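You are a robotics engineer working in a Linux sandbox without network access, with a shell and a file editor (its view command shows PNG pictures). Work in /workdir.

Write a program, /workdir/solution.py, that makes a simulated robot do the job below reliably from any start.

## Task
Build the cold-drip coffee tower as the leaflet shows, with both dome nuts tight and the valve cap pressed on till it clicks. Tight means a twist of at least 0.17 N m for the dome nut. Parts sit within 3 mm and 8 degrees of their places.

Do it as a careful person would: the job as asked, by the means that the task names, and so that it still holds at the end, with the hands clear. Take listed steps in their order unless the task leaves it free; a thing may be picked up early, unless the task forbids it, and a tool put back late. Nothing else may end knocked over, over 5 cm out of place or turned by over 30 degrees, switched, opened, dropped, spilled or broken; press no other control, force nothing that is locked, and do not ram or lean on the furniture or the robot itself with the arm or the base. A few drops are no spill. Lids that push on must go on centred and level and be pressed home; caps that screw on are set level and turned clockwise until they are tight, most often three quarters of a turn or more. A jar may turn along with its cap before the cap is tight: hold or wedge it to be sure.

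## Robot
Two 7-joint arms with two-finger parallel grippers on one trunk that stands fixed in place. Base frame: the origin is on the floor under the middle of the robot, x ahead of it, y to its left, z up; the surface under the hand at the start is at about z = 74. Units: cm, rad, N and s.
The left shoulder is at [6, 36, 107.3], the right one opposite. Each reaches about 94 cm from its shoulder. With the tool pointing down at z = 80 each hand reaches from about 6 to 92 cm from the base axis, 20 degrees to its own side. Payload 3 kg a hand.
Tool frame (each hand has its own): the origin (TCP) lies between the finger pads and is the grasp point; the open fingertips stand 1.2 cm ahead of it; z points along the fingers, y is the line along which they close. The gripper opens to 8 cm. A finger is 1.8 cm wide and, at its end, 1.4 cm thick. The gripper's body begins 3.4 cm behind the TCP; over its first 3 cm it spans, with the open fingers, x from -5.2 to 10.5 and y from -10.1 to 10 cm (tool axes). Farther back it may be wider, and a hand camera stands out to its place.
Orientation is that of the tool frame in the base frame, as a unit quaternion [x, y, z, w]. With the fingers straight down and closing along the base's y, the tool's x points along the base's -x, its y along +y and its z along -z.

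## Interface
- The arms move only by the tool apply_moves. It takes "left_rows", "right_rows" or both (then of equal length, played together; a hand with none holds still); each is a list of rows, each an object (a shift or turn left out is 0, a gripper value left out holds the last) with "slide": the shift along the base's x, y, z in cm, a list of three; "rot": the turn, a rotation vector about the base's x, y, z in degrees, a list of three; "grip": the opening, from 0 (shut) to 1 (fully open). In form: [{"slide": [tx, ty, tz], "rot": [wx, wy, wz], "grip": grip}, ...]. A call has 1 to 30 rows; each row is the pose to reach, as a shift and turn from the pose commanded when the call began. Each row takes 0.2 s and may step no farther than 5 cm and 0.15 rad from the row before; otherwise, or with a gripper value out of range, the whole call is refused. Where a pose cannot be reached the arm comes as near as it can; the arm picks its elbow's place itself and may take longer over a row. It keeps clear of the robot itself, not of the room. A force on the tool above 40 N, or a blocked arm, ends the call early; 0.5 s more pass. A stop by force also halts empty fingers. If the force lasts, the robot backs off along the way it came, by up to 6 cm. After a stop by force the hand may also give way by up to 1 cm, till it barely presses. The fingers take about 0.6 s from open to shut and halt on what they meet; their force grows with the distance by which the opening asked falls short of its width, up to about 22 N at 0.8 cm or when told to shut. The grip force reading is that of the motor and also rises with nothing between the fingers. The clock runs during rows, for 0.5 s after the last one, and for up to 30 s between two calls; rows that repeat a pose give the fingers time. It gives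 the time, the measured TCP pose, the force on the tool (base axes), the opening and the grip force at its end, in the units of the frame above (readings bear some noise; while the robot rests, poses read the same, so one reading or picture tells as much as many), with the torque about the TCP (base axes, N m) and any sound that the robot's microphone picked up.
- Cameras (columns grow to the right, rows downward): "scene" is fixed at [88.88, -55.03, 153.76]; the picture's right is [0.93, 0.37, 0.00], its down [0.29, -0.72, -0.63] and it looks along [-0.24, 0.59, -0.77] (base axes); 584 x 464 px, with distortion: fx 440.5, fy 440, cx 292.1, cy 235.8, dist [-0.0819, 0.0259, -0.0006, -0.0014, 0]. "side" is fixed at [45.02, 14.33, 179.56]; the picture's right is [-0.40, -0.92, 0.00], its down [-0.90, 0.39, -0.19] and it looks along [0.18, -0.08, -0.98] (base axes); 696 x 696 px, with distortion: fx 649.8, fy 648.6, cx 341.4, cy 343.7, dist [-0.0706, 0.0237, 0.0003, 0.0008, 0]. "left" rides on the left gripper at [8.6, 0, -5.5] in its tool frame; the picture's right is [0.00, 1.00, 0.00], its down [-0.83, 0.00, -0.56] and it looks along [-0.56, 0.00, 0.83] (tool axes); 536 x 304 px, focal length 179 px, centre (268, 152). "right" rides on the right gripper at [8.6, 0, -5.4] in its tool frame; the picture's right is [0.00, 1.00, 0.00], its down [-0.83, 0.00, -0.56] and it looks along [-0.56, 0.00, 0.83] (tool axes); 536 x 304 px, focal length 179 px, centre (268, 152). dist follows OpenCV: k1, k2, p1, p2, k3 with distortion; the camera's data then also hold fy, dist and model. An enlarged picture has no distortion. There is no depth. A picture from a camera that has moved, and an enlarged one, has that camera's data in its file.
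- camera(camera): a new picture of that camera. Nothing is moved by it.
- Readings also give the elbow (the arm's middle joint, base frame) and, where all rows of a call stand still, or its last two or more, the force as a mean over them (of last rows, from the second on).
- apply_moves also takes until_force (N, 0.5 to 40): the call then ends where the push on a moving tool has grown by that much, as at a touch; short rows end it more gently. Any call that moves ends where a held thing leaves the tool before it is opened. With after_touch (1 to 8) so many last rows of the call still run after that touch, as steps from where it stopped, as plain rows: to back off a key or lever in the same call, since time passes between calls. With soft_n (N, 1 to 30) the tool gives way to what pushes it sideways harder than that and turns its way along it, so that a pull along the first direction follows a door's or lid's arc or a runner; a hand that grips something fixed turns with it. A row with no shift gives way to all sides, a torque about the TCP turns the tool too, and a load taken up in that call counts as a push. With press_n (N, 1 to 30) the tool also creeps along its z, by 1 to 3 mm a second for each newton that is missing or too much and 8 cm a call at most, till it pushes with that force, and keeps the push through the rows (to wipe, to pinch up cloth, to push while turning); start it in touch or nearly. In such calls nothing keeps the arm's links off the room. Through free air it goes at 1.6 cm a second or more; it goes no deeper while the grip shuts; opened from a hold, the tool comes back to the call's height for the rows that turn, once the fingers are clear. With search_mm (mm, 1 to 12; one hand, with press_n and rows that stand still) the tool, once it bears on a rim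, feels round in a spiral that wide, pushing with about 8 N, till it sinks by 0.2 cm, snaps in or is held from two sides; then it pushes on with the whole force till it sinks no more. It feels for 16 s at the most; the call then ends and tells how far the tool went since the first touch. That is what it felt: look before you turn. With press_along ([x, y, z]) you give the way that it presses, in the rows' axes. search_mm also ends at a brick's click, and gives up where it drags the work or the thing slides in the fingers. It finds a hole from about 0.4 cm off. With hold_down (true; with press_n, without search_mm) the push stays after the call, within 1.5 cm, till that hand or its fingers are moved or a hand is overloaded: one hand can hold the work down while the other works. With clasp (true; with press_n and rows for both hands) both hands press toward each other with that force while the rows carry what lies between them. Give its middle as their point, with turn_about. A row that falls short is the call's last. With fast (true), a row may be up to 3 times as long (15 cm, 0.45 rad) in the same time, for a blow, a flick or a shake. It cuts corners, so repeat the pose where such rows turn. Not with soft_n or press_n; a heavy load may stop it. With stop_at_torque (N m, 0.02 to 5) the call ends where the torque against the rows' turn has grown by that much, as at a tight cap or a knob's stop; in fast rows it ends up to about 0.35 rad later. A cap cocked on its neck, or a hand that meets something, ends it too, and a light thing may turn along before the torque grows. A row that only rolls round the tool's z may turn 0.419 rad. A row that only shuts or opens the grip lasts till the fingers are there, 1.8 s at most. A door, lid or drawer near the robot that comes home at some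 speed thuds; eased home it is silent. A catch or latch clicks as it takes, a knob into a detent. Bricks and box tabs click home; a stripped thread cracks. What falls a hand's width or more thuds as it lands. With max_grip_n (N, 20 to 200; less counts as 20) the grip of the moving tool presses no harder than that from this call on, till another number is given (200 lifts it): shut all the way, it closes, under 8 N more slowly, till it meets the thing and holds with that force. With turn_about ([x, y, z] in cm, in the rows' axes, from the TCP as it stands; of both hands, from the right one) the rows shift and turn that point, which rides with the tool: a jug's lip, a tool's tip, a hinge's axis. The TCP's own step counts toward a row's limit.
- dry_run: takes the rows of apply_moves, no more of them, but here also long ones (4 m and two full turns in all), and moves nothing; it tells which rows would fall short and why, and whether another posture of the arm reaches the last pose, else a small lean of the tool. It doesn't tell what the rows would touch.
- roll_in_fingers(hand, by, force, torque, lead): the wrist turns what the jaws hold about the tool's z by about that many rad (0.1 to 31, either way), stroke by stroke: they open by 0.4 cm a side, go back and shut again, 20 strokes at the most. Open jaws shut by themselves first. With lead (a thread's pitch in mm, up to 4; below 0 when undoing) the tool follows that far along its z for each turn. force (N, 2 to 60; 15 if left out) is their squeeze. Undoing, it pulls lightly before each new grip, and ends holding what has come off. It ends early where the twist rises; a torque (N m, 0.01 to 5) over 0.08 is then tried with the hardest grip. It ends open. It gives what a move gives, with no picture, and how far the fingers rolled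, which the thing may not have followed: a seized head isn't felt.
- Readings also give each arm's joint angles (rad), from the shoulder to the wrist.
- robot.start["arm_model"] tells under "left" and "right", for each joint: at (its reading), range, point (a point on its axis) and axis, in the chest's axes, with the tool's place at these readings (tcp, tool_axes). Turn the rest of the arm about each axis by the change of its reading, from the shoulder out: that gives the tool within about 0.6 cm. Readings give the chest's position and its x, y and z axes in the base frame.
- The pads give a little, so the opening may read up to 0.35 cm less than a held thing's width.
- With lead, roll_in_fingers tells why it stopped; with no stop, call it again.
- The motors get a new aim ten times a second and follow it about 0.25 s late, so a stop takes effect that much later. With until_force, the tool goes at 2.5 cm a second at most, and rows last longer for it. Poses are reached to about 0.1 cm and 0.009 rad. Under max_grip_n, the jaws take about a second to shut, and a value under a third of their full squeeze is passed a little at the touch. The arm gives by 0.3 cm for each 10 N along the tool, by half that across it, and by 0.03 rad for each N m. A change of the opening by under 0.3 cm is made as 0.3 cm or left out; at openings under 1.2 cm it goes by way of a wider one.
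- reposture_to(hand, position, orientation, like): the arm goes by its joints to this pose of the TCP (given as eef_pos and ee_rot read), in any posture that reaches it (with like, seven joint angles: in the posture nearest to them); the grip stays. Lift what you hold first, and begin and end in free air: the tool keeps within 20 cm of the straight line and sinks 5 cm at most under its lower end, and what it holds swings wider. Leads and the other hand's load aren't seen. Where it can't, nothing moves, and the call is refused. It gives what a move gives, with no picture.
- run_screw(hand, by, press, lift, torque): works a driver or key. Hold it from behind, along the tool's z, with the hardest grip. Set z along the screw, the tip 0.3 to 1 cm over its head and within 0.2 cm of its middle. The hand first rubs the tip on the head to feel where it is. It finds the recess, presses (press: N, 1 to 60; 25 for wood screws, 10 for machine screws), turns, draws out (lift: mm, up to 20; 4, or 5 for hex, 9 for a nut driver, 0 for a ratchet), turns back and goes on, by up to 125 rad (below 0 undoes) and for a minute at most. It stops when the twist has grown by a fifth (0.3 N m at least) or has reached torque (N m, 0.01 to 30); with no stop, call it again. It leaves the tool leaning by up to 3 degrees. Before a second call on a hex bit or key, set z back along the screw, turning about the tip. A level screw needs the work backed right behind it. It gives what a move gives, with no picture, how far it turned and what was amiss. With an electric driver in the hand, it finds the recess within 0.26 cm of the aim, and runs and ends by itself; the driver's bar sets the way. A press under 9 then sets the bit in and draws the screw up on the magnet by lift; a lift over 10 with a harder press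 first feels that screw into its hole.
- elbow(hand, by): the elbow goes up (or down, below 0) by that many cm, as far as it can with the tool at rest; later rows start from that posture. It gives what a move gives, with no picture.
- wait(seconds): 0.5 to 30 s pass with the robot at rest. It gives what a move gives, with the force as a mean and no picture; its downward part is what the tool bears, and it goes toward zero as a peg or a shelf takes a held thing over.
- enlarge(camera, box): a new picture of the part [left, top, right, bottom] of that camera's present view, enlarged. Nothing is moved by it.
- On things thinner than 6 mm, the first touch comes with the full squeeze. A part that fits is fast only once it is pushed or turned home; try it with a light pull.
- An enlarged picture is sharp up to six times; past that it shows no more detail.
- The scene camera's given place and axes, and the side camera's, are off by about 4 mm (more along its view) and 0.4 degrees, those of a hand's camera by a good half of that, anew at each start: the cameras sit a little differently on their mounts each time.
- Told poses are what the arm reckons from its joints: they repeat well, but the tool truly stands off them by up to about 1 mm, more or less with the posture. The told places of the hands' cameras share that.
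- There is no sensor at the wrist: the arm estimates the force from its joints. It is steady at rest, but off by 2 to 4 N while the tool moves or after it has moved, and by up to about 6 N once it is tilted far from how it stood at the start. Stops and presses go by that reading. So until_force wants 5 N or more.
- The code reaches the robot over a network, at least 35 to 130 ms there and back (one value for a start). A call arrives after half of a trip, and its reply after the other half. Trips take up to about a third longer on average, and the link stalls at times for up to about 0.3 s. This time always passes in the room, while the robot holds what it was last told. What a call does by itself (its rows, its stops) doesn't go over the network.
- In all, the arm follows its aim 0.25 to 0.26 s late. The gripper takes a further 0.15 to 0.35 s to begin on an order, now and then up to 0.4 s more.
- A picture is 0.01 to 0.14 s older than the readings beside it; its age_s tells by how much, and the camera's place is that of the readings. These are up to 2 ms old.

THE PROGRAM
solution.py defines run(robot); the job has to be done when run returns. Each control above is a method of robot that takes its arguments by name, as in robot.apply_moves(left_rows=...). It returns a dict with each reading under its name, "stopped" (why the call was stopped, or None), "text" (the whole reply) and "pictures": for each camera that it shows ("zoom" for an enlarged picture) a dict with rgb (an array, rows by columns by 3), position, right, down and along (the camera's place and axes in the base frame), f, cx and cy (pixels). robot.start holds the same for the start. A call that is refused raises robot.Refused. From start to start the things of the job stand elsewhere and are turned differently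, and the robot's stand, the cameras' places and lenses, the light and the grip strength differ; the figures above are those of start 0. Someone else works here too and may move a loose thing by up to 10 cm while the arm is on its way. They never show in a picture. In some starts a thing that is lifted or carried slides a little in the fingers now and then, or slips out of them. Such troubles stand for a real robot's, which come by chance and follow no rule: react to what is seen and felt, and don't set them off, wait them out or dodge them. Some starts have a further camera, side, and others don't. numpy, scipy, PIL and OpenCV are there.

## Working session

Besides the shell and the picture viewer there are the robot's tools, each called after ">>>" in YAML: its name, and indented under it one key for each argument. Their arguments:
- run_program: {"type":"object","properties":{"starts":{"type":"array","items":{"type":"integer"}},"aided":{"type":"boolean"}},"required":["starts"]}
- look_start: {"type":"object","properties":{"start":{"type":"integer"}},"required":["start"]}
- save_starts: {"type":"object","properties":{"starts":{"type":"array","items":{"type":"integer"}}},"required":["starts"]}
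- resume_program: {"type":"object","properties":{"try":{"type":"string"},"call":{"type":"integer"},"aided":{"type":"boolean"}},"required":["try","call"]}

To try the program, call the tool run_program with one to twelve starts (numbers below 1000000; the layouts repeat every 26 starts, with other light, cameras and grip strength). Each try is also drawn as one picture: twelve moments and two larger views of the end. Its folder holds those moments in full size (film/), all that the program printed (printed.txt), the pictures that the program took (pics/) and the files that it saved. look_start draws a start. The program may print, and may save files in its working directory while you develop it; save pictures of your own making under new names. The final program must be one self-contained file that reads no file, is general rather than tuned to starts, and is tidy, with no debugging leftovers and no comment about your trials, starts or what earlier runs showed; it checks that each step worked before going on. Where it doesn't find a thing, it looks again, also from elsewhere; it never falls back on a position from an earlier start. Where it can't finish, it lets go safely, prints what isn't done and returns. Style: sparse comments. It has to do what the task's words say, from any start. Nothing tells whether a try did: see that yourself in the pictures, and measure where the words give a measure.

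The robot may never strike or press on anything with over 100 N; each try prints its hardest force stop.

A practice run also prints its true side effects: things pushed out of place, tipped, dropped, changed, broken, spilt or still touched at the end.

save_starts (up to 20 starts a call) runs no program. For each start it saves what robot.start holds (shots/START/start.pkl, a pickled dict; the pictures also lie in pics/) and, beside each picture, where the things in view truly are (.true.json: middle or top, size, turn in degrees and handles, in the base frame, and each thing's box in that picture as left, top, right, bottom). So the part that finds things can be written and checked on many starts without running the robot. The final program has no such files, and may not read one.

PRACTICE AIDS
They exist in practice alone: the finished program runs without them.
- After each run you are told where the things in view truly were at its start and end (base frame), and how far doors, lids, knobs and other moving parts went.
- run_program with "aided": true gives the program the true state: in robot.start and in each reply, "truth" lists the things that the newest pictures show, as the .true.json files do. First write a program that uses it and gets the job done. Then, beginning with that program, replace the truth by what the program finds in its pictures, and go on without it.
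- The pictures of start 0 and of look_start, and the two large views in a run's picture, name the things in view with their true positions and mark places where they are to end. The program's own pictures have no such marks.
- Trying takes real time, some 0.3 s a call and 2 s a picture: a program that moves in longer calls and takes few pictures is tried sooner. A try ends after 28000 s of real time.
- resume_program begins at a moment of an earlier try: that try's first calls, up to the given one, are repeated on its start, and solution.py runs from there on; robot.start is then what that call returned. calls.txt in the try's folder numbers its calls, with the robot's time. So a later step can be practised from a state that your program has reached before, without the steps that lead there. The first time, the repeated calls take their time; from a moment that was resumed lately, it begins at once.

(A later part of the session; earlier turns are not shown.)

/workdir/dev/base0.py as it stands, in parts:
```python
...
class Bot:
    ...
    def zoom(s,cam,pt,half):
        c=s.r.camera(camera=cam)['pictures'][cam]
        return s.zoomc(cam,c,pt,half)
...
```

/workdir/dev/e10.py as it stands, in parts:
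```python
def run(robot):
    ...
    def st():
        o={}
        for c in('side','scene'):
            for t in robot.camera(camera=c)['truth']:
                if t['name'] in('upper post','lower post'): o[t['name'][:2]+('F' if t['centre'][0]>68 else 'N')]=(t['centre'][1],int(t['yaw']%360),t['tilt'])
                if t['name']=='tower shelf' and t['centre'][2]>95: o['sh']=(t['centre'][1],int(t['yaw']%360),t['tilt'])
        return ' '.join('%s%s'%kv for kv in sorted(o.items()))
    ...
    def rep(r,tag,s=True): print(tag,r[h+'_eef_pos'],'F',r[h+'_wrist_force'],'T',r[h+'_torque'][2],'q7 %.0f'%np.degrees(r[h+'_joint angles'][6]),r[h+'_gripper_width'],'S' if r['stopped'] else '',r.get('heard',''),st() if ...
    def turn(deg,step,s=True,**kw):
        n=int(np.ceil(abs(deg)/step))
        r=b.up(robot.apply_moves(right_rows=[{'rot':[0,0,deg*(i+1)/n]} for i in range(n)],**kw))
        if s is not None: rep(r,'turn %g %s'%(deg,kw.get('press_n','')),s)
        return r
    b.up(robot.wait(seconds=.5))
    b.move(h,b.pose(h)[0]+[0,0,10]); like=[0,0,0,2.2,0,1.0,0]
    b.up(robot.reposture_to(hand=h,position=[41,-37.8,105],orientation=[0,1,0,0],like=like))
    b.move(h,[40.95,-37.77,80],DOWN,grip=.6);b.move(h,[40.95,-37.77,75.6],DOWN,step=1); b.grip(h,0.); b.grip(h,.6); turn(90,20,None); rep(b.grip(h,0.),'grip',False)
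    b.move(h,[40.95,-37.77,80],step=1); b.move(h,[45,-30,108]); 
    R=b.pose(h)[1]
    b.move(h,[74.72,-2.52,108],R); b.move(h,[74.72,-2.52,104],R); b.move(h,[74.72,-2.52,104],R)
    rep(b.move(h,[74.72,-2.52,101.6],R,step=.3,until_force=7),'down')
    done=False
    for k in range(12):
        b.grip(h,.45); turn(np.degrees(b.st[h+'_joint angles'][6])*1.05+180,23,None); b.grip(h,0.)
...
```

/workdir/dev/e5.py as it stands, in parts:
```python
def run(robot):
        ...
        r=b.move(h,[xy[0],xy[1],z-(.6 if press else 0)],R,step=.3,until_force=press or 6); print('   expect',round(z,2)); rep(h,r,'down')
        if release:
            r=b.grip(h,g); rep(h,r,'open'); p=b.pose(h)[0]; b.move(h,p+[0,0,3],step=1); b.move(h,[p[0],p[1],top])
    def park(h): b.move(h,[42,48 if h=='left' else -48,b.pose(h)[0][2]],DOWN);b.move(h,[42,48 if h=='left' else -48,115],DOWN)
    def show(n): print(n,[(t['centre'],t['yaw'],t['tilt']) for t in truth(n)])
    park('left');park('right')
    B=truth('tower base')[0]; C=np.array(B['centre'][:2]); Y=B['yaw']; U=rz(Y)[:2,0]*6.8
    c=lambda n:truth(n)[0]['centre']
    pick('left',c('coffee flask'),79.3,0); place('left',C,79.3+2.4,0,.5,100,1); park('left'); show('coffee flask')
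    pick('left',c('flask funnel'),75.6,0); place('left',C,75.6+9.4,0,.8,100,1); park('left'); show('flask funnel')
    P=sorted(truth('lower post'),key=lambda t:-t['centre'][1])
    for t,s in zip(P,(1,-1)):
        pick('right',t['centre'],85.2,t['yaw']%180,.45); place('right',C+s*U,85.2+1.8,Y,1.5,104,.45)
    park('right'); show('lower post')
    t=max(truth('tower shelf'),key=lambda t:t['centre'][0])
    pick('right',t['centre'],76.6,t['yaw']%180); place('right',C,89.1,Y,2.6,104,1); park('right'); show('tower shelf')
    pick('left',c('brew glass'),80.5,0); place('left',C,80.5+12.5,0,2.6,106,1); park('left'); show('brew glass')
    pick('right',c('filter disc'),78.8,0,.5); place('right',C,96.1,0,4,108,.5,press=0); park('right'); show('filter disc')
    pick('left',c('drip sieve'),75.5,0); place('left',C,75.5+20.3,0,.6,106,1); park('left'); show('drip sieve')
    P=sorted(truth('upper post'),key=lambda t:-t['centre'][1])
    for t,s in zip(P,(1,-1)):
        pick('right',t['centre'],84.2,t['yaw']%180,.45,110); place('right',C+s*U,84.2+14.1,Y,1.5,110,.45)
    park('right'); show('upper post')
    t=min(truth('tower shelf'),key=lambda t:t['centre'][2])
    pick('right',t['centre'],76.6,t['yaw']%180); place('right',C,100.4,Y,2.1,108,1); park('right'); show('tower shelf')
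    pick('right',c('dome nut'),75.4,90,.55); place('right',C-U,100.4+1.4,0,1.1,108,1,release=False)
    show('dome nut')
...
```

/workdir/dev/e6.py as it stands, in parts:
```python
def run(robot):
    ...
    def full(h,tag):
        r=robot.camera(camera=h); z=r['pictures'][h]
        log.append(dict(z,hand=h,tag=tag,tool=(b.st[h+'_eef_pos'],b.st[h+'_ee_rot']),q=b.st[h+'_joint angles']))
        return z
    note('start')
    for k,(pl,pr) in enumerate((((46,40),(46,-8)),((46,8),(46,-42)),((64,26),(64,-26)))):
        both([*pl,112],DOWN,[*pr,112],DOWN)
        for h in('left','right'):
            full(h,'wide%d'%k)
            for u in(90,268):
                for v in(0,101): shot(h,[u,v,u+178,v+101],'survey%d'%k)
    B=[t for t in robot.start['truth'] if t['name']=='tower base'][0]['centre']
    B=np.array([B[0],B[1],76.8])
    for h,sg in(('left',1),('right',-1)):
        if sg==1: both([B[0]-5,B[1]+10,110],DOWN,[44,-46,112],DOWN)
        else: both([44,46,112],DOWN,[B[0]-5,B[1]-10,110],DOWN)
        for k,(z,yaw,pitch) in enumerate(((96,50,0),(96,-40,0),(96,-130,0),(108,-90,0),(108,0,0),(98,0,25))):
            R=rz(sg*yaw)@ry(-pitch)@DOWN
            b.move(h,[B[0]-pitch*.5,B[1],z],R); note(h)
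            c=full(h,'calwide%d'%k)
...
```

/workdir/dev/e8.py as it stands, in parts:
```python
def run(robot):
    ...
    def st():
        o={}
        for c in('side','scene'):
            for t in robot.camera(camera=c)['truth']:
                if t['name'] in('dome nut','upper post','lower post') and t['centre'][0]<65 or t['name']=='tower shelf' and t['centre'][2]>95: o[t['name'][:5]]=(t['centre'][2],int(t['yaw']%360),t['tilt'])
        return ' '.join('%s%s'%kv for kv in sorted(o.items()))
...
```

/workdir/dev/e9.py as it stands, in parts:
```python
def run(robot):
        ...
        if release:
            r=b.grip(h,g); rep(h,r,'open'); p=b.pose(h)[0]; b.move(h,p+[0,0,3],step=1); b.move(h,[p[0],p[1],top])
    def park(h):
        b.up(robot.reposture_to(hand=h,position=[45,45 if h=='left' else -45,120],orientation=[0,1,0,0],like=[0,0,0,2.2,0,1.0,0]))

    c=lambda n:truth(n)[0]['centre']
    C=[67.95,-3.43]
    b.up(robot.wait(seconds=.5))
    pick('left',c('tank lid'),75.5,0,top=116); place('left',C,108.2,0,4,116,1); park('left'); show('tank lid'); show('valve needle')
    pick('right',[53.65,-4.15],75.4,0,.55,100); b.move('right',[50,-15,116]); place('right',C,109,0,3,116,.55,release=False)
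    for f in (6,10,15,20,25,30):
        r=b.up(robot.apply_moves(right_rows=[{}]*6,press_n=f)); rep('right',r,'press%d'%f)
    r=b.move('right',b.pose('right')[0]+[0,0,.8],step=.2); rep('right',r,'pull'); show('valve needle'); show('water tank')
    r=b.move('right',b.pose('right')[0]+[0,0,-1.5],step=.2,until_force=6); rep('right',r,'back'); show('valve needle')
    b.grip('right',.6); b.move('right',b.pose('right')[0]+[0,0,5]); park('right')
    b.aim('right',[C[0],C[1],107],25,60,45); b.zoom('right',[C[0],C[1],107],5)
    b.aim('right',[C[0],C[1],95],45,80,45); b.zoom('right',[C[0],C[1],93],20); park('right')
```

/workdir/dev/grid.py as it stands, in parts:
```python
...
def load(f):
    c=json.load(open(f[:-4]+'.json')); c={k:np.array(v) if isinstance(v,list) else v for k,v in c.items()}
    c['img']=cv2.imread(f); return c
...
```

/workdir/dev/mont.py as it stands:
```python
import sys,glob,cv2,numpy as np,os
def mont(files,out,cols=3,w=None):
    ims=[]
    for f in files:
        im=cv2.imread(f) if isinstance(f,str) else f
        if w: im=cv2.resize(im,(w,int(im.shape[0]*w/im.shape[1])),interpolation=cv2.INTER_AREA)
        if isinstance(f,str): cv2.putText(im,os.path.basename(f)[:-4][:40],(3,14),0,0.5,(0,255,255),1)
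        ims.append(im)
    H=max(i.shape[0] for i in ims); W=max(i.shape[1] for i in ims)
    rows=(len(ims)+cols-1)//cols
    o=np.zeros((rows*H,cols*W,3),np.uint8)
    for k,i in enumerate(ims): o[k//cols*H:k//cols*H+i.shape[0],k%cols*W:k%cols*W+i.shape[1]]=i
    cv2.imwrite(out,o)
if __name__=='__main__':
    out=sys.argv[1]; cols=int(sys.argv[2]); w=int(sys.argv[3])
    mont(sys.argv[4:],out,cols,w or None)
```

View /workdir/v/a.png

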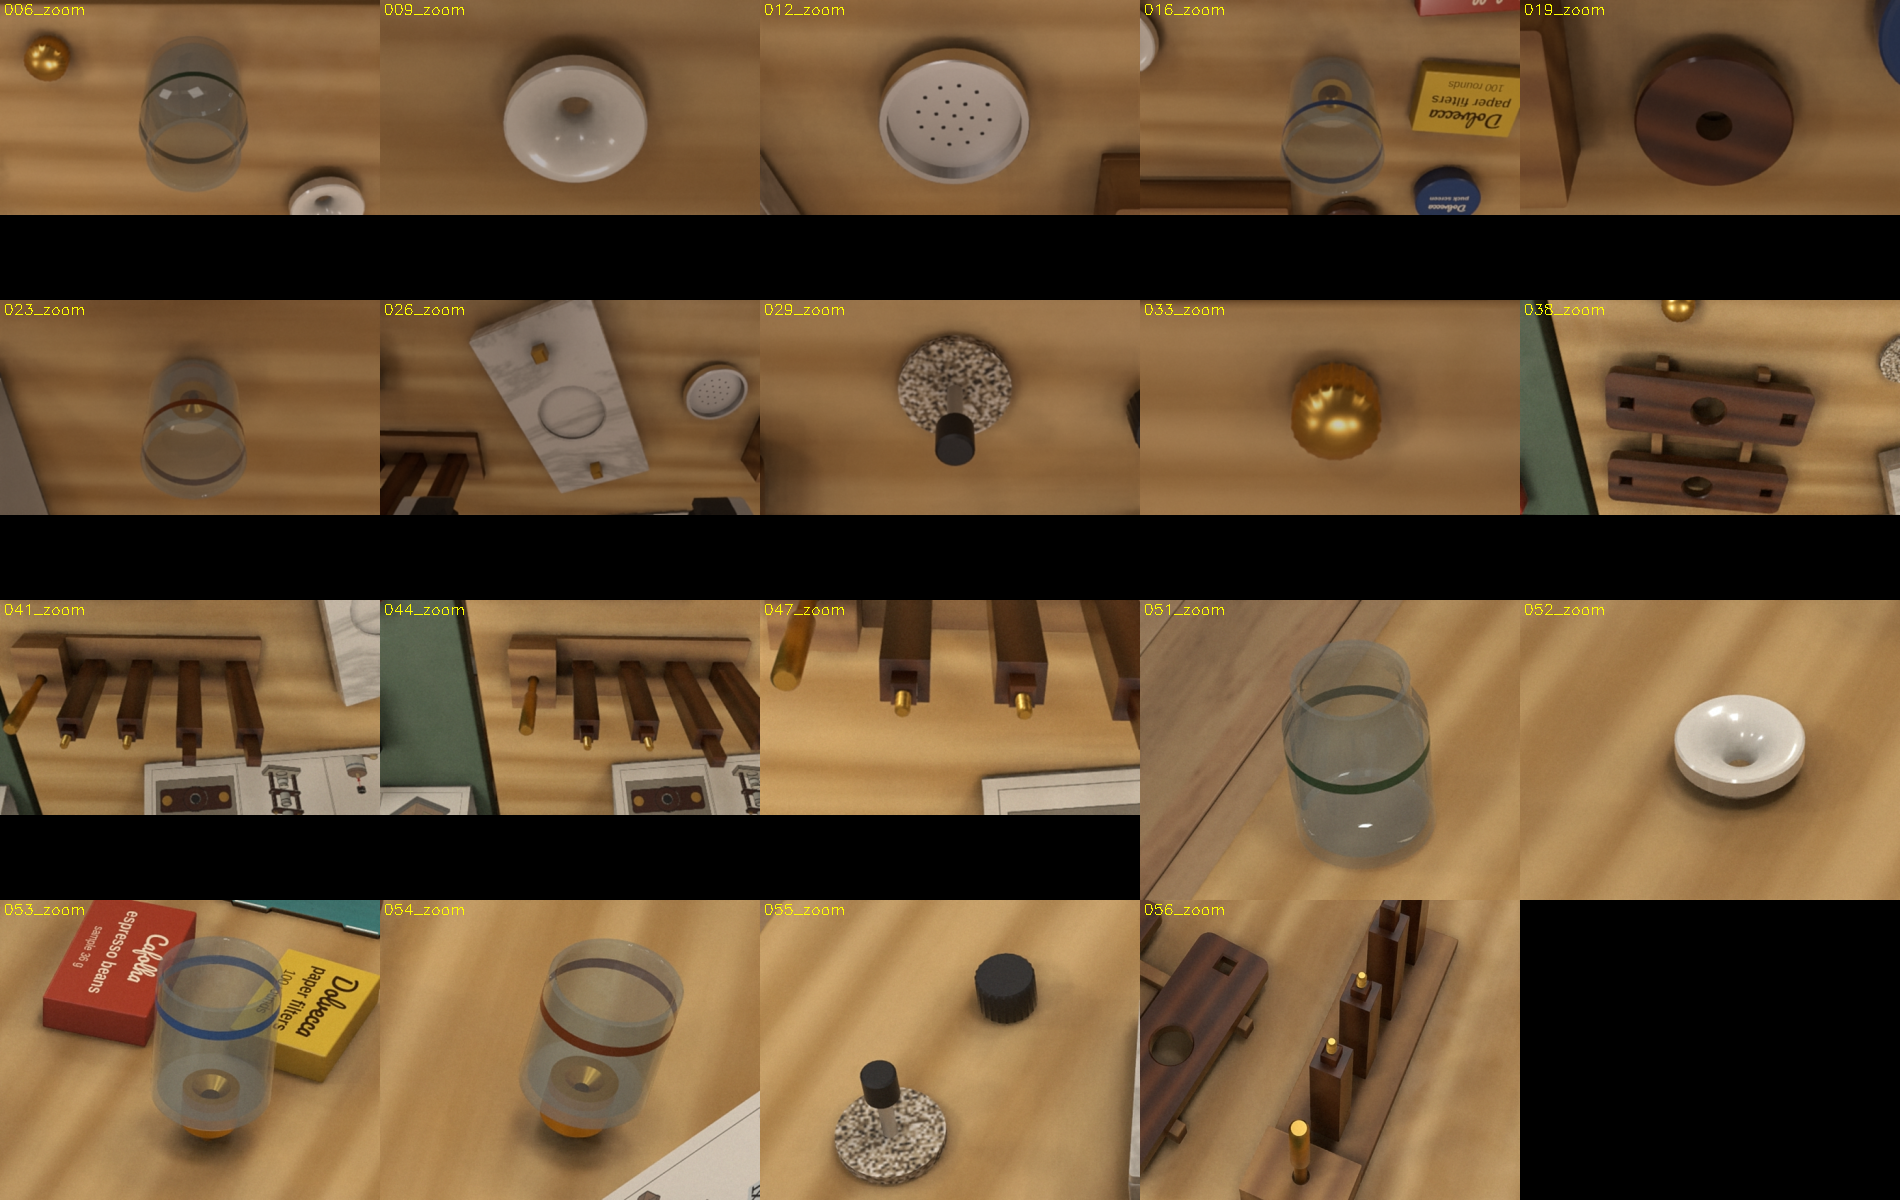

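```bash
cd /workdir; cat > dev/p1_geom.py <<'E'
"""Builds the cold-drip coffee tower with two arms. Units: cm, degrees, N."""
from dataclasses import dataclass
from itertools import product

import cv2
import numpy as np
from scipy.spatial.transform import Rotation

TABLE = 74.0
HANDS = ('left', 'right')
X, Y, Z = np.eye(3)
DOWN = np.diag([-1.0, 1.0, -1.0])


class Trouble(Exception):
    """A step did not work out."""


# ---------------------------------------------------------------- geometry

def unit(v):
    return v / (np.linalg.norm(v, axis=-1, keepdims=True) + 1e-12)


def spin(axis, degrees):
    return Rotation.from_rotvec(np.multiply.outer(np.radians(degrees), axis)).as_matrix()


def pose(p=(0, 0, 0), R=np.eye(3)):
    T = np.zeros(np.broadcast_shapes(np.shape(p)[:-1], np.shape(R)[:-2]) + (4, 4))
    T[..., :3, :3], T[..., :3, 3], T[..., 3, 3] = R, p, 1
    return T


def inverse(T):
    R = np.swapaxes(T[..., :3, :3], -1, -2)
    return pose(-(R @ T[..., :3, 3:])[..., 0], R)


def carry(T, points):
    return np.asarray(points, float) @ np.swapaxes(T[..., :3, :3], -1, -2) + (
        T[..., None, :3, 3] if np.ndim(points) > 1 else T[..., :3, 3])


def shifted(T, by):
    return pose(T[..., :3, 3] + by, T[..., :3, :3])


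def turned(T, R, about):
    return pose(R @ (T[:3, 3] - about) + about, R @ T[:3, :3])


def rotvec(R):
    return Rotation.from_matrix(R.reshape(-1, 3, 3)).as_rotvec().reshape(R.shape[:-1])


def difference(A, B):
    """Shift and rotation vector that lead from pose A to pose B."""
    return B[..., :3, 3] - A[..., :3, 3], rotvec(B[..., :3, :3] @ np.swapaxes(A[..., :3, :3], -1, -2))


def between(A, B, share):
    d, w = difference(A, B)
    return pose(A[:3, 3] + np.outer(share, d), Rotation.from_rotvec(np.outer(share, w)).as_matrix() @ A[:3, :3])


def angle(a, b):
    return np.degrees(np.arccos(np.clip(np.sum(unit(a) * unit(b), -1), -1, 1)))


def yaw_of(T):
    return np.degrees(np.arctan2(T[1, 0], T[0, 0]))


@dataclass(frozen=True)
class Solid:
    """Upright prism with half sides a, b and corner radius r. Its edges say what a picture
    shows of it: t(op), b(ottom), s(ides), or only its o(utline)."""
    a: float
    b: float
    r: float
    z0: float
    z1: float
    tone: str
    edges: str = 'tbs'
    x: float = 0.0
    y: float = 0.0
    holes: tuple = ()

    @property
    def clear(self):
        return self.tone in ('glass', 'green', 'blue', 'red')

    def rim(self, step):
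        """Points round the prism, with their outward normals."""
        a, b, points, normals = self.a - self.r, self.b - self.r, [], []
        corners = np.array([[a, b], [-a, b], [-a, -b], [a, -b], [a, b]])
        for k in range(4):
            n = int(np.ceil(self.r * np.pi / 2 / min(step, 0.3 * self.r + 1e-6)))
            m = int(np.ceil(np.abs(corners[k + 1] - corners[k]).sum() / step))
            share = np.r_[np.zeros(n), (np.arange(m) + 0.5) / max(m, 1)]
            phi = np.pi / 2 * (k + np.r_[(np.arange(n) + 0.5) / max(n, 1), np.ones(m)])
            normals.append(np.c_[np.cos(phi), np.sin(phi)])
            points.append(corners[k] + np.outer(share, corners[k + 1] - corners[k]) + self.r * normals[-1])
        return np.vstack(points) + (self.x, self.y), np.vstack(normals)

    def span(self, eye, rays, grow):
        """Where the rays from the eye enter and leave the prism."""
        sides = 20 if self.r else 4
        phi = np.arange(sides) * 2 * np.pi / sides
        normals = np.vstack([np.c_[np.cos(phi), np.sin(phi), 0 * phi], Z, -Z])
        reach = np.abs(normals[:-2, :2]) @ (self.a - self.r, self.b - self.r) + 0.988 * self.r
        room = np.r_[reach, self.z1, -self.z0] + grow - normals @ (eye - (self.x, self.y, 0))
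        rate = rays @ normals.T
        t = room / np.where(np.abs(rate) < 1e-9, 1e-9, rate)
        return np.where(rate <= -1e-9, t, 0).max(1), np.where(rate > -1e-9, t, np.inf).min(1)

    def blocks(self, eye, rays, grow, end=1.0):
        enter, leave = self.span(eye, rays, grow)
        leave = np.minimum(leave, end)
        hit = enter < leave
        for hole in self.holes:
            first, last = hole.span(eye, rays, 0.05)
            hit &= (first > enter) | (last < leave)
        return hit


def block(a, b, z0, z1, tone, edges='tbs', r=0.0, **more):
    return Solid(a, b, r, z0, z1, tone, edges, **more)


def disc(r, z0, z1, tone, edges='tbs', **more):
    return Solid(r, r, r, z0, z1, tone, edges, **more)
E
cat > dev/p2_parts.py <<'E'


# ---------------------------------------------------------------- the kit

POST_X = 6.8
NOZZLE = (disc(0.35, 0, 0.8, 'brass', 'o'), disc(1.35, 1.15, 2.6, 'brass', 'bs'))
SHAPES = {
    'base': (block(9.5, 5, 0, 2.8, 'white', holes=(disc(3.05, 2.3, 2.8, '', 't'),)),
             block(0.5, 0.5, 2.8, 4.3, 'brass', x=POST_X), block(0.5, 0.5, 2.8, 4.3, 'brass', x=-POST_X)),
    'flask': (disc(2.9, 0.1, 5.6, 'glass', 'bs'), disc(2.92, 4.4, 4.9, 'green', 'tb'),
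              disc(2.3, 5.6, 7.8, 'glass', 't')),
    'funnel': (disc(1.95, 0, 0.8, 'white', ''), disc(2.6, 0.85, 1.62, 'white', 'o')),
    'lower post': (block(1, 1, 0, 11.1, 'dark'), block(0.5, 0.5, 11.1, 13.7, 'dark', 'ts')),
    'shelf': (block(8.5, 2.8, 0, 1.2, 'dark', r=0.9, holes=(
        disc(1.46, 0, 1.2, ''), block(0.62, 0.62, 0, 1.2, '', x=POST_X), block(0.62, 0.62, 0, 1.2, '', x=-POST_X))),),
    'glass': NOZZLE + (disc(2.6, 2.6, 8.4, 'glass'), disc(2.62, 7.0, 7.5, 'red', 'tb')),
    'filter': (disc(2.2, 0, 0.6, 'grain', 'o'), disc(0.3, 0.6, 3.1, 'white', ''), disc(0.68, 3.1, 4.5, 'black', 'o')),
    'sieve': (disc(2.2, 0, 0.6, 'white', ''), disc(2.75, 0.6, 1.5, 'white', holes=(disc(2.45, 0.8, 1.5, '', 't'),))),
    'upper post': (block(1, 1, 0, 10.1, 'dark'), block(0.5, 0.5, 10.1, 11.1, 'dark', 'ts'),
                   disc(0.25, 11.1, 12.2, 'brass', 'ts')),
    'nut': (disc(1.25, 0, 1.35, 'brass', 'o'), disc(0.9, 1.35, 1.62, 'brass', 'o'), disc(0.4, 1.62, 1.8, 'brass', '')),
    'tank': NOZZLE + (disc(2.9, 2.6, 9.6, 'glass'), disc(2.92, 8.0, 8.5, 'blue', 'tb')),
    'needle': (disc(0.4, 0.6, 5.8, 'brass', 's'), disc(0.6, 5.9, 10.8, 'brass', 'ts'), disc(0.15, 0, 0.6, 'brass', '')),
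    'lid': (disc(2.52, 0, 0.7, 'dark', 'o', holes=(disc(0.68, 0, 0.7, '', ''),)),
            disc(2.9, 0.7, 1.6, 'dark', holes=(disc(0.68, 0.7, 1.6, '', 't'),))),
    'cap': (disc(1.2, 0, 1.8, 'black'),),
    'holder': (block(8.5, 3.5, 0, 3.5, 'oak', holes=(disc(1.45, 0, 3.5, '', 't', x=4.6),
                                                     disc(1.45, 0, 3.5, '', 't', x=-4.6))),),
    'rest': (block(0.5, 7.85, 0, 1.4, 'oak', x=4.1), block(0.5, 7.85, 0, 1.4, 'oak', x=-4.1)),
    'rack': (block(11.3, 3.2, 0, 1.0, 'oak'), block(2.1, 3.2, 1.0, 3.5, 'oak', x=9.2)),
}


class Body:
    def __init__(self, kind, T=None, solids=None):
        self.kind, self.T = kind, T
        self.solids = solids or SHAPES[kind]
        self.height = max(s.z1 for s in self.solids)
        self.width = max(np.hypot(abs(s.x) + s.a - s.r, abs(s.y) + s.b - s.r) + s.r for s in self.solids)
        self.radius = np.hypot(self.width, self.height / 2)

    def at(self, T):
        return Body(self.kind, T, self.solids)

    @property
    def centre(self):
        return carry(self.T, Z * self.height / 2)

    def hides(self, eye, points, grow=-0.04, end=1.0, glass=False):
        back = inverse(self.T)
        eye, hit = carry(back, eye), np.zeros(len(points), bool)
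        rays = carry(back, points) - eye
        middle = Z * self.height / 2 - eye
        near = np.linalg.norm(np.cross(unit(rays), middle), axis=1) < self.radius + 0.5
        if near.any():
            for solid in self.solids:
                if glass or not solid.clear:
                    hit[near] |= solid.blocks(eye, rays[near], grow, end)
        return hit

    def edges(self, eye, step):
        """The edges seen from the eye: points, outward directions, tones, and which lie on the outline."""
        local, found = carry(inverse(self.T), eye), []

        def add(s, points, along, middle):
            out = unit(np.cross(along, points - local))
            out *= np.sign(np.sum(out * (points - middle), 1, keepdims=True) + 1e-9)
            found.append((points, out, np.full(len(points), s.tone, 'U5'), np.full(len(points), s.edges == 'o')))

        for s in self.solids + tuple(hole for s in self.solids for hole in s.holes):
            middle, (xy, normal) = np.array([s.x, s.y, (s.z0 + s.z1) / 2]), s.rim(step)
            for letter, z in (('t', s.z1), ('b', s.z0)):
                if letter in s.edges or s.edges == 'o':
                    add(s, np.c_[xy, np.full(len(xy), z)], np.c_[-normal[:, 1], normal[:, 0], 0 * xy[:, 0]], middle)
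            if ('s' in s.edges or s.edges == 'o') and s.r in (0, s.a):
                feet = np.array(list(product((s.a, -s.a), (s.b, -s.b))))
                if s.r:
                    to = local[:2] - middle[:2]
                    phi = np.arctan2(to[1], to[0]) + np.array([1, -1]) * np.arccos(s.r / max(s.r, np.hypot(*to)))
                    feet = s.r * np.c_[np.cos(phi), np.sin(phi)]
                seen = (s.z1 - s.z0) * max(np.sin(np.radians(angle(local - middle, Z))), 0.2)
                zs = np.linspace(s.z0, s.z1, 2 * int(np.ceil(seen / step)) + 1)[1::2]
                add(s, np.array([[x + s.x, y + s.y, z] for x, y in feet for z in zs]), Z, middle)
        points, out, tone, smooth = (np.concatenate(part) for part in zip(*found))
        points, out = carry(self.T, points), out @ self.T[:3, :3].T
        outline = ~self.hides(eye, points + 0.05 * out, 0, np.inf, glass=True)
        keep = (outline | ~smooth) & ~self.hides(eye, points)
        return points[keep], out[keep], tone[keep], outline[keep]
E
cat > dev/p3_view.py <<'E'


# ---------------------------------------------------------------- pictures

def sample(image, uv):
    flat = np.ascontiguousarray(uv, np.float32).reshape(-1, 2)
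    rows = np.vstack([flat, np.zeros((-len(flat) % 1024, 2), np.float32)]).reshape(-1, 1024, 2)
    values = cv2.remap(image, rows, None, cv2.INTER_LINEAR)
    return values.reshape((-1,) + image.shape[2:])[:len(flat)].reshape(uv.shape[:-1] + image.shape[2:])


def blur(image, sigma):
    return cv2.GaussianBlur(image, (0, 0), sigma)


class View:
    """A picture as log brightness and two log colour ratios, with its camera."""

    def __init__(self, picture, mount=np.eye(4), screens=()):
        red, green, blue = np.moveaxis(np.log(picture['rgb'].astype(np.float32) + 16), 2, 0)
        self.image = np.dstack([green, 2 * (red - green), 2 * (blue - green)])
        self.told = pose(picture['position'], np.array([picture[k] for k in ('right', 'down', 'along')]).T)
        self.T = self.told @ mount
        self.f, self.centre = picture['f'], np.array([picture['cx'], picture['cy']]) - 0.5
        self.size = np.array(self.image.shape[1::-1])
        self.screens, self.cache = screens, {}

    @property
    def eye(self):
        return self.T[:3, 3]

    def project(self, points):
        local = (points - self.eye) @ self.T[:3, :3]
        return self.centre + self.f * local[..., :2] / np.maximum(local[..., 2:], 1e-3)

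    def shows(self, uv, margin=3):
        return np.all((uv > margin) & (uv < self.size - 1 - margin), -1)

    def scale(self, point):
        return self.f / max((point - self.eye) @ self.T[:3, 2], 1e-3)

    def on_plane(self, uv, z):
        rays = np.insert((uv - self.centre) / self.f, 2, 1, -1) @ self.T[:3, :3].T
        return self.eye + rays * (z - self.eye[2]) / np.minimum(rays[..., 2:], -1e-3)

    def edges(self, body, others, step):
        """The body's edges that this picture shows, with their pixels and normals in the picture."""
        points, out, tone, outline = body.edges(self.eye, step)
        uv = self.project(points)
        keep = self.shows(uv)
        for other, grow in [(o, -0.04) for o in others] + [(o, 0.15) for o in self.screens]:
            keep &= ~other.hides(self.eye, points, grow)
        along = np.cross(out, unit(points - self.eye))
        tangent = unit(self.project(points + 0.01 * along) - uv)
        normal = tangent[:, ::-1] * (1, -1)
        normal *= np.sign(np.sum(normal * (self.project(points + 0.01 * out) - uv), 1, keepdims=True))
        return points[keep], uv[keep], normal[keep], tone[keep], outline[keep]

    def slopes(self, uv, normal, reach, sigma):
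        """Strength of the colour change along each normal, pixel by pixel."""
        if sigma not in self.cache:
            self.cache[sigma] = blur(self.image, sigma)
        steps = np.arange(-reach - 1, reach + 2)
        line = uv[:, None] + steps[:, None] * normal[:, None]
        side = 1.5 * normal[:, None, ::-1] * (1, -1)
        values = sum(sample(self.cache[sigma], np.clip(line + k * side, 0, self.size - 1)) for k in (-1, 0, 1)) / 3
        return np.linalg.norm(values[:, 2:] - values[:, :-2], axis=2) * sigma


def nearest_edges(slopes, guess, width):
    """Per line: where the most telling edge near the guess lies, and how far to trust it."""
    reach = slopes.shape[1] // 2
    steps = np.arange(1 - reach, reach)
    left, middle, right = slopes[:, :-2], slopes[:, 1:-1], slopes[:, 2:]
    strength = middle ** 2 / (middle ** 2 + 0.09 ** 2) * ((middle >= left) & (middle > right))
    where = steps + 0.5 * (left - right) / np.minimum(left - 2 * middle + right, -1e-6)
    trust = strength * np.exp(-0.5 * ((where - guess[:, None]) / width[:, None]) ** 2)
    best = np.arange(len(slopes)), np.argmax(trust * (1 + middle), 1)
    return where[best], trust[best]


def pixel_rates(view, points, normal, motions):
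    """How far edge points move along their normals for each motion (turn, shift about the origin)."""
    moved = points[None] + 1e-3 * (np.cross(motions[:, None, :3], points[None]) + motions[:, None, 3:])
    return 1e3 * np.sum((view.project(moved) - view.project(points)) * normal, 2).T


def motions_at(point, turns=(), shifts=()):
    """Small motions, each one standard deviation long: turns in degrees about the point, and shifts."""
    return np.array([np.r_[np.radians(w), np.cross(point, np.radians(w))] for w in turns]
                    + [np.r_[0, 0, 0, d] for d in shifts])


def moved_by(T, motion):
    steps = 8
    step = pose(motion[3:] / steps + np.cross(motion[:3], motion[3:]) / (2 * steps ** 2),
                Rotation.from_rotvec(motion[:3] / steps).as_matrix())
    return np.linalg.matrix_power(step, steps) @ T


def solve_edges(rates, slopes, scale, start, reach):
    """Robust fit of the motions to the edges; the motions count in standard deviations."""
    step = np.zeros(rates.shape[1])
    for width in np.geomspace(reach, 0.035, 7):
        width = np.maximum(width * scale, 0.8)
        where, trust = nearest_edges(slopes, rates @ step, width)
        weight = trust / np.maximum(0.12 * scale, 1.5 * width) ** 2
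        normal = rates.T @ (rates * weight[:, None]) + np.eye(len(step))
        step = np.linalg.solve(normal, rates.T @ (weight * where) - start)
    return step, trust


def fit(bodies, views, others, motions, reach=0.25):
    """Moves the bodies as one till their edges lie on those in the pictures. Gives the share that does."""
    total, share = np.zeros(len(motions)), 0.0
    for reach in (reach, min(reach, 0.12)):
        rows = []
        for view, body in product(views, bodies):
            scale = view.scale(body.centre)
            points, uv, normal, _, _ = view.edges(body, others + [b for b in bodies if b is not body], 0.2)
            if len(points):
                slopes = view.slopes(uv, normal, 30, 1.4 if scale > 25 else 0.9)
                rows.append((pixel_rates(view, points, normal, motions), slopes, np.full(len(points), scale)))
        if not rows:
            return 0.0
        step, trust = solve_edges(*(np.concatenate(part) for part in zip(*rows)), total, reach)
        total, share = total + step, trust.mean()
        for body in bodies:
            body.T = moved_by(body.T, step @ motions)
    return share
E
cat > dev/dbg.py <<'E'
import glob,pickle,json,sys,os,time
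sys.path.insert(0,'/workdir/dev')
from mont import mont
def load_data(s):
    f=[g for g in glob.glob(f'/workdir/runs/*_start{s}/data.pkl') if int(os.path.basename(os.path.dirname(g))[:3]) in (8,16,17)][0]
    return pickle.load(open(f,'rb'))
NAMES={'tower base':'base','coffee flask':'flask','flask funnel':'funnel','tower shelf':'shelf','brew glass':'glass','filter disc':'filter','drip sieve':'sieve','dome nut':'nut','water tank':'tank','valve needle':'needle','tank lid':'lid'}
def truth(s):
    o={}
    for f in sorted(glob.glob(f'/workdir/shots/{s}/pics/*.true.json')):
        d=json.load(open(f))
        for t in d: o[(t['name'],tuple(t['centre']))]=t
    return list(o.values())
def true_body(t):
    b=Body(NAMES.get(t['name'],t['name'])); b.T=pose(np.array(t['centre'])-Z*b.height/2,spin(Z,t['yaw'])); b.tilt=t['tilt']; return b
def loadpic(f):
    c=json.load(open(f[:-4]+'.json')); c['rgb']=cv2.imread(f)[...,::-1].copy(); return c
def rgb_of(view):
    g,r,b=np.moveaxis(view.image,2,0); return np.clip(np.exp(np.dstack([g+b/2,g,g+r/2]))-16,0,255).astype(np.uint8)
def overlay(view,bodies,others=(),k=2,img=None,step=0.25,crop=None):
    im=rgb_of(view) if img is None else img
    im=cv2.resize((255*(im/255.)**.75).astype(np.uint8),None,fx=k,fy=k,interpolation=cv2.INTER_CUBIC)
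    al=[]
    for b in bodies:
        P,uv,n,tone,o=view.edges(b,[x for x in list(others)+list(bodies) if x is not b],step); al.append(uv)
        for p,oo in zip((uv+.5)*k-.5,o): cv2.circle(im,(int(p[0]*16),int(p[1]*16)),14,(0,255,0) if oo else (255,255,0),-1,cv2.LINE_AA,4)
    if crop is not None and len(np.vstack(al)):
        a=np.vstack(al); lo=np.maximum((a.min(0)-crop)*k,0).astype(int); hi=((a.max(0)+crop)*k).astype(int); im=im[lo[1]:hi[1],lo[0]:hi[0]]
    return np.ascontiguousarray(im)
def fitsize(im,w,h):
    s=min(w/im.shape[1],h/im.shape[0]); return cv2.resize(im,None,fx=s,fy=s,interpolation=cv2.INTER_AREA if s<1 else cv2.INTER_CUBIC)
E
cat > dev/lib.py <<'E'
import glob
for _f in sorted(glob.glob('/workdir/dev/p[0-9]_*.py'))+['/workdir/dev/dbg.py']: exec(compile(open(_f).read(),_f,'exec'))
np.set_printoptions(precision=2,suppress=True,linewidth=170)
E
cat > dev/t1.py <<'E'
exec(open('/workdir/dev/lib.py').read())
B=[true_body(t) for t in truth(0)]
ims=[]
for f in sorted(glob.glob('runs/003_start0/pics/*zoom.png'))[:13]:
    v=View(loadpic(f))
    b=min(B,key=lambda b:np.linalg.norm(v.project(b.centre)-v.size/2)); b=b.at(b.T.copy()); c0=b.centre
    t=time.time(); sh=fit([b],[v],[o for o in B if np.linalg.norm(o.centre-c0)>.1],motions_at(b.centre,[Z*2],[X*.5,Y*.5,Z*.2]),.3)
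    print(f[-12:],b.kind,b.centre-c0,round(sh,2),round(time.time()-t,3))
    ims.append(fitsize(overlay(v,[b],k=3,crop=12),470,400))
mont(ims[:12],'v/a.png',4)
E
python3 dev/t1.py
```

```text
Traceback (most recent call last):
  File "/workdir/dev/t1.py", line 2, in <module>
    B=[true_body(t) for t in truth(0)]
                             ~~~~~^^^
  File "/workdir/dev/dbg.py", line 12, in truth
    for t in d: o[(t['name'],tuple(t['centre']))]=t
                   ~^^^^^^^^
TypeError: string indices must be integers, not 'str'
```

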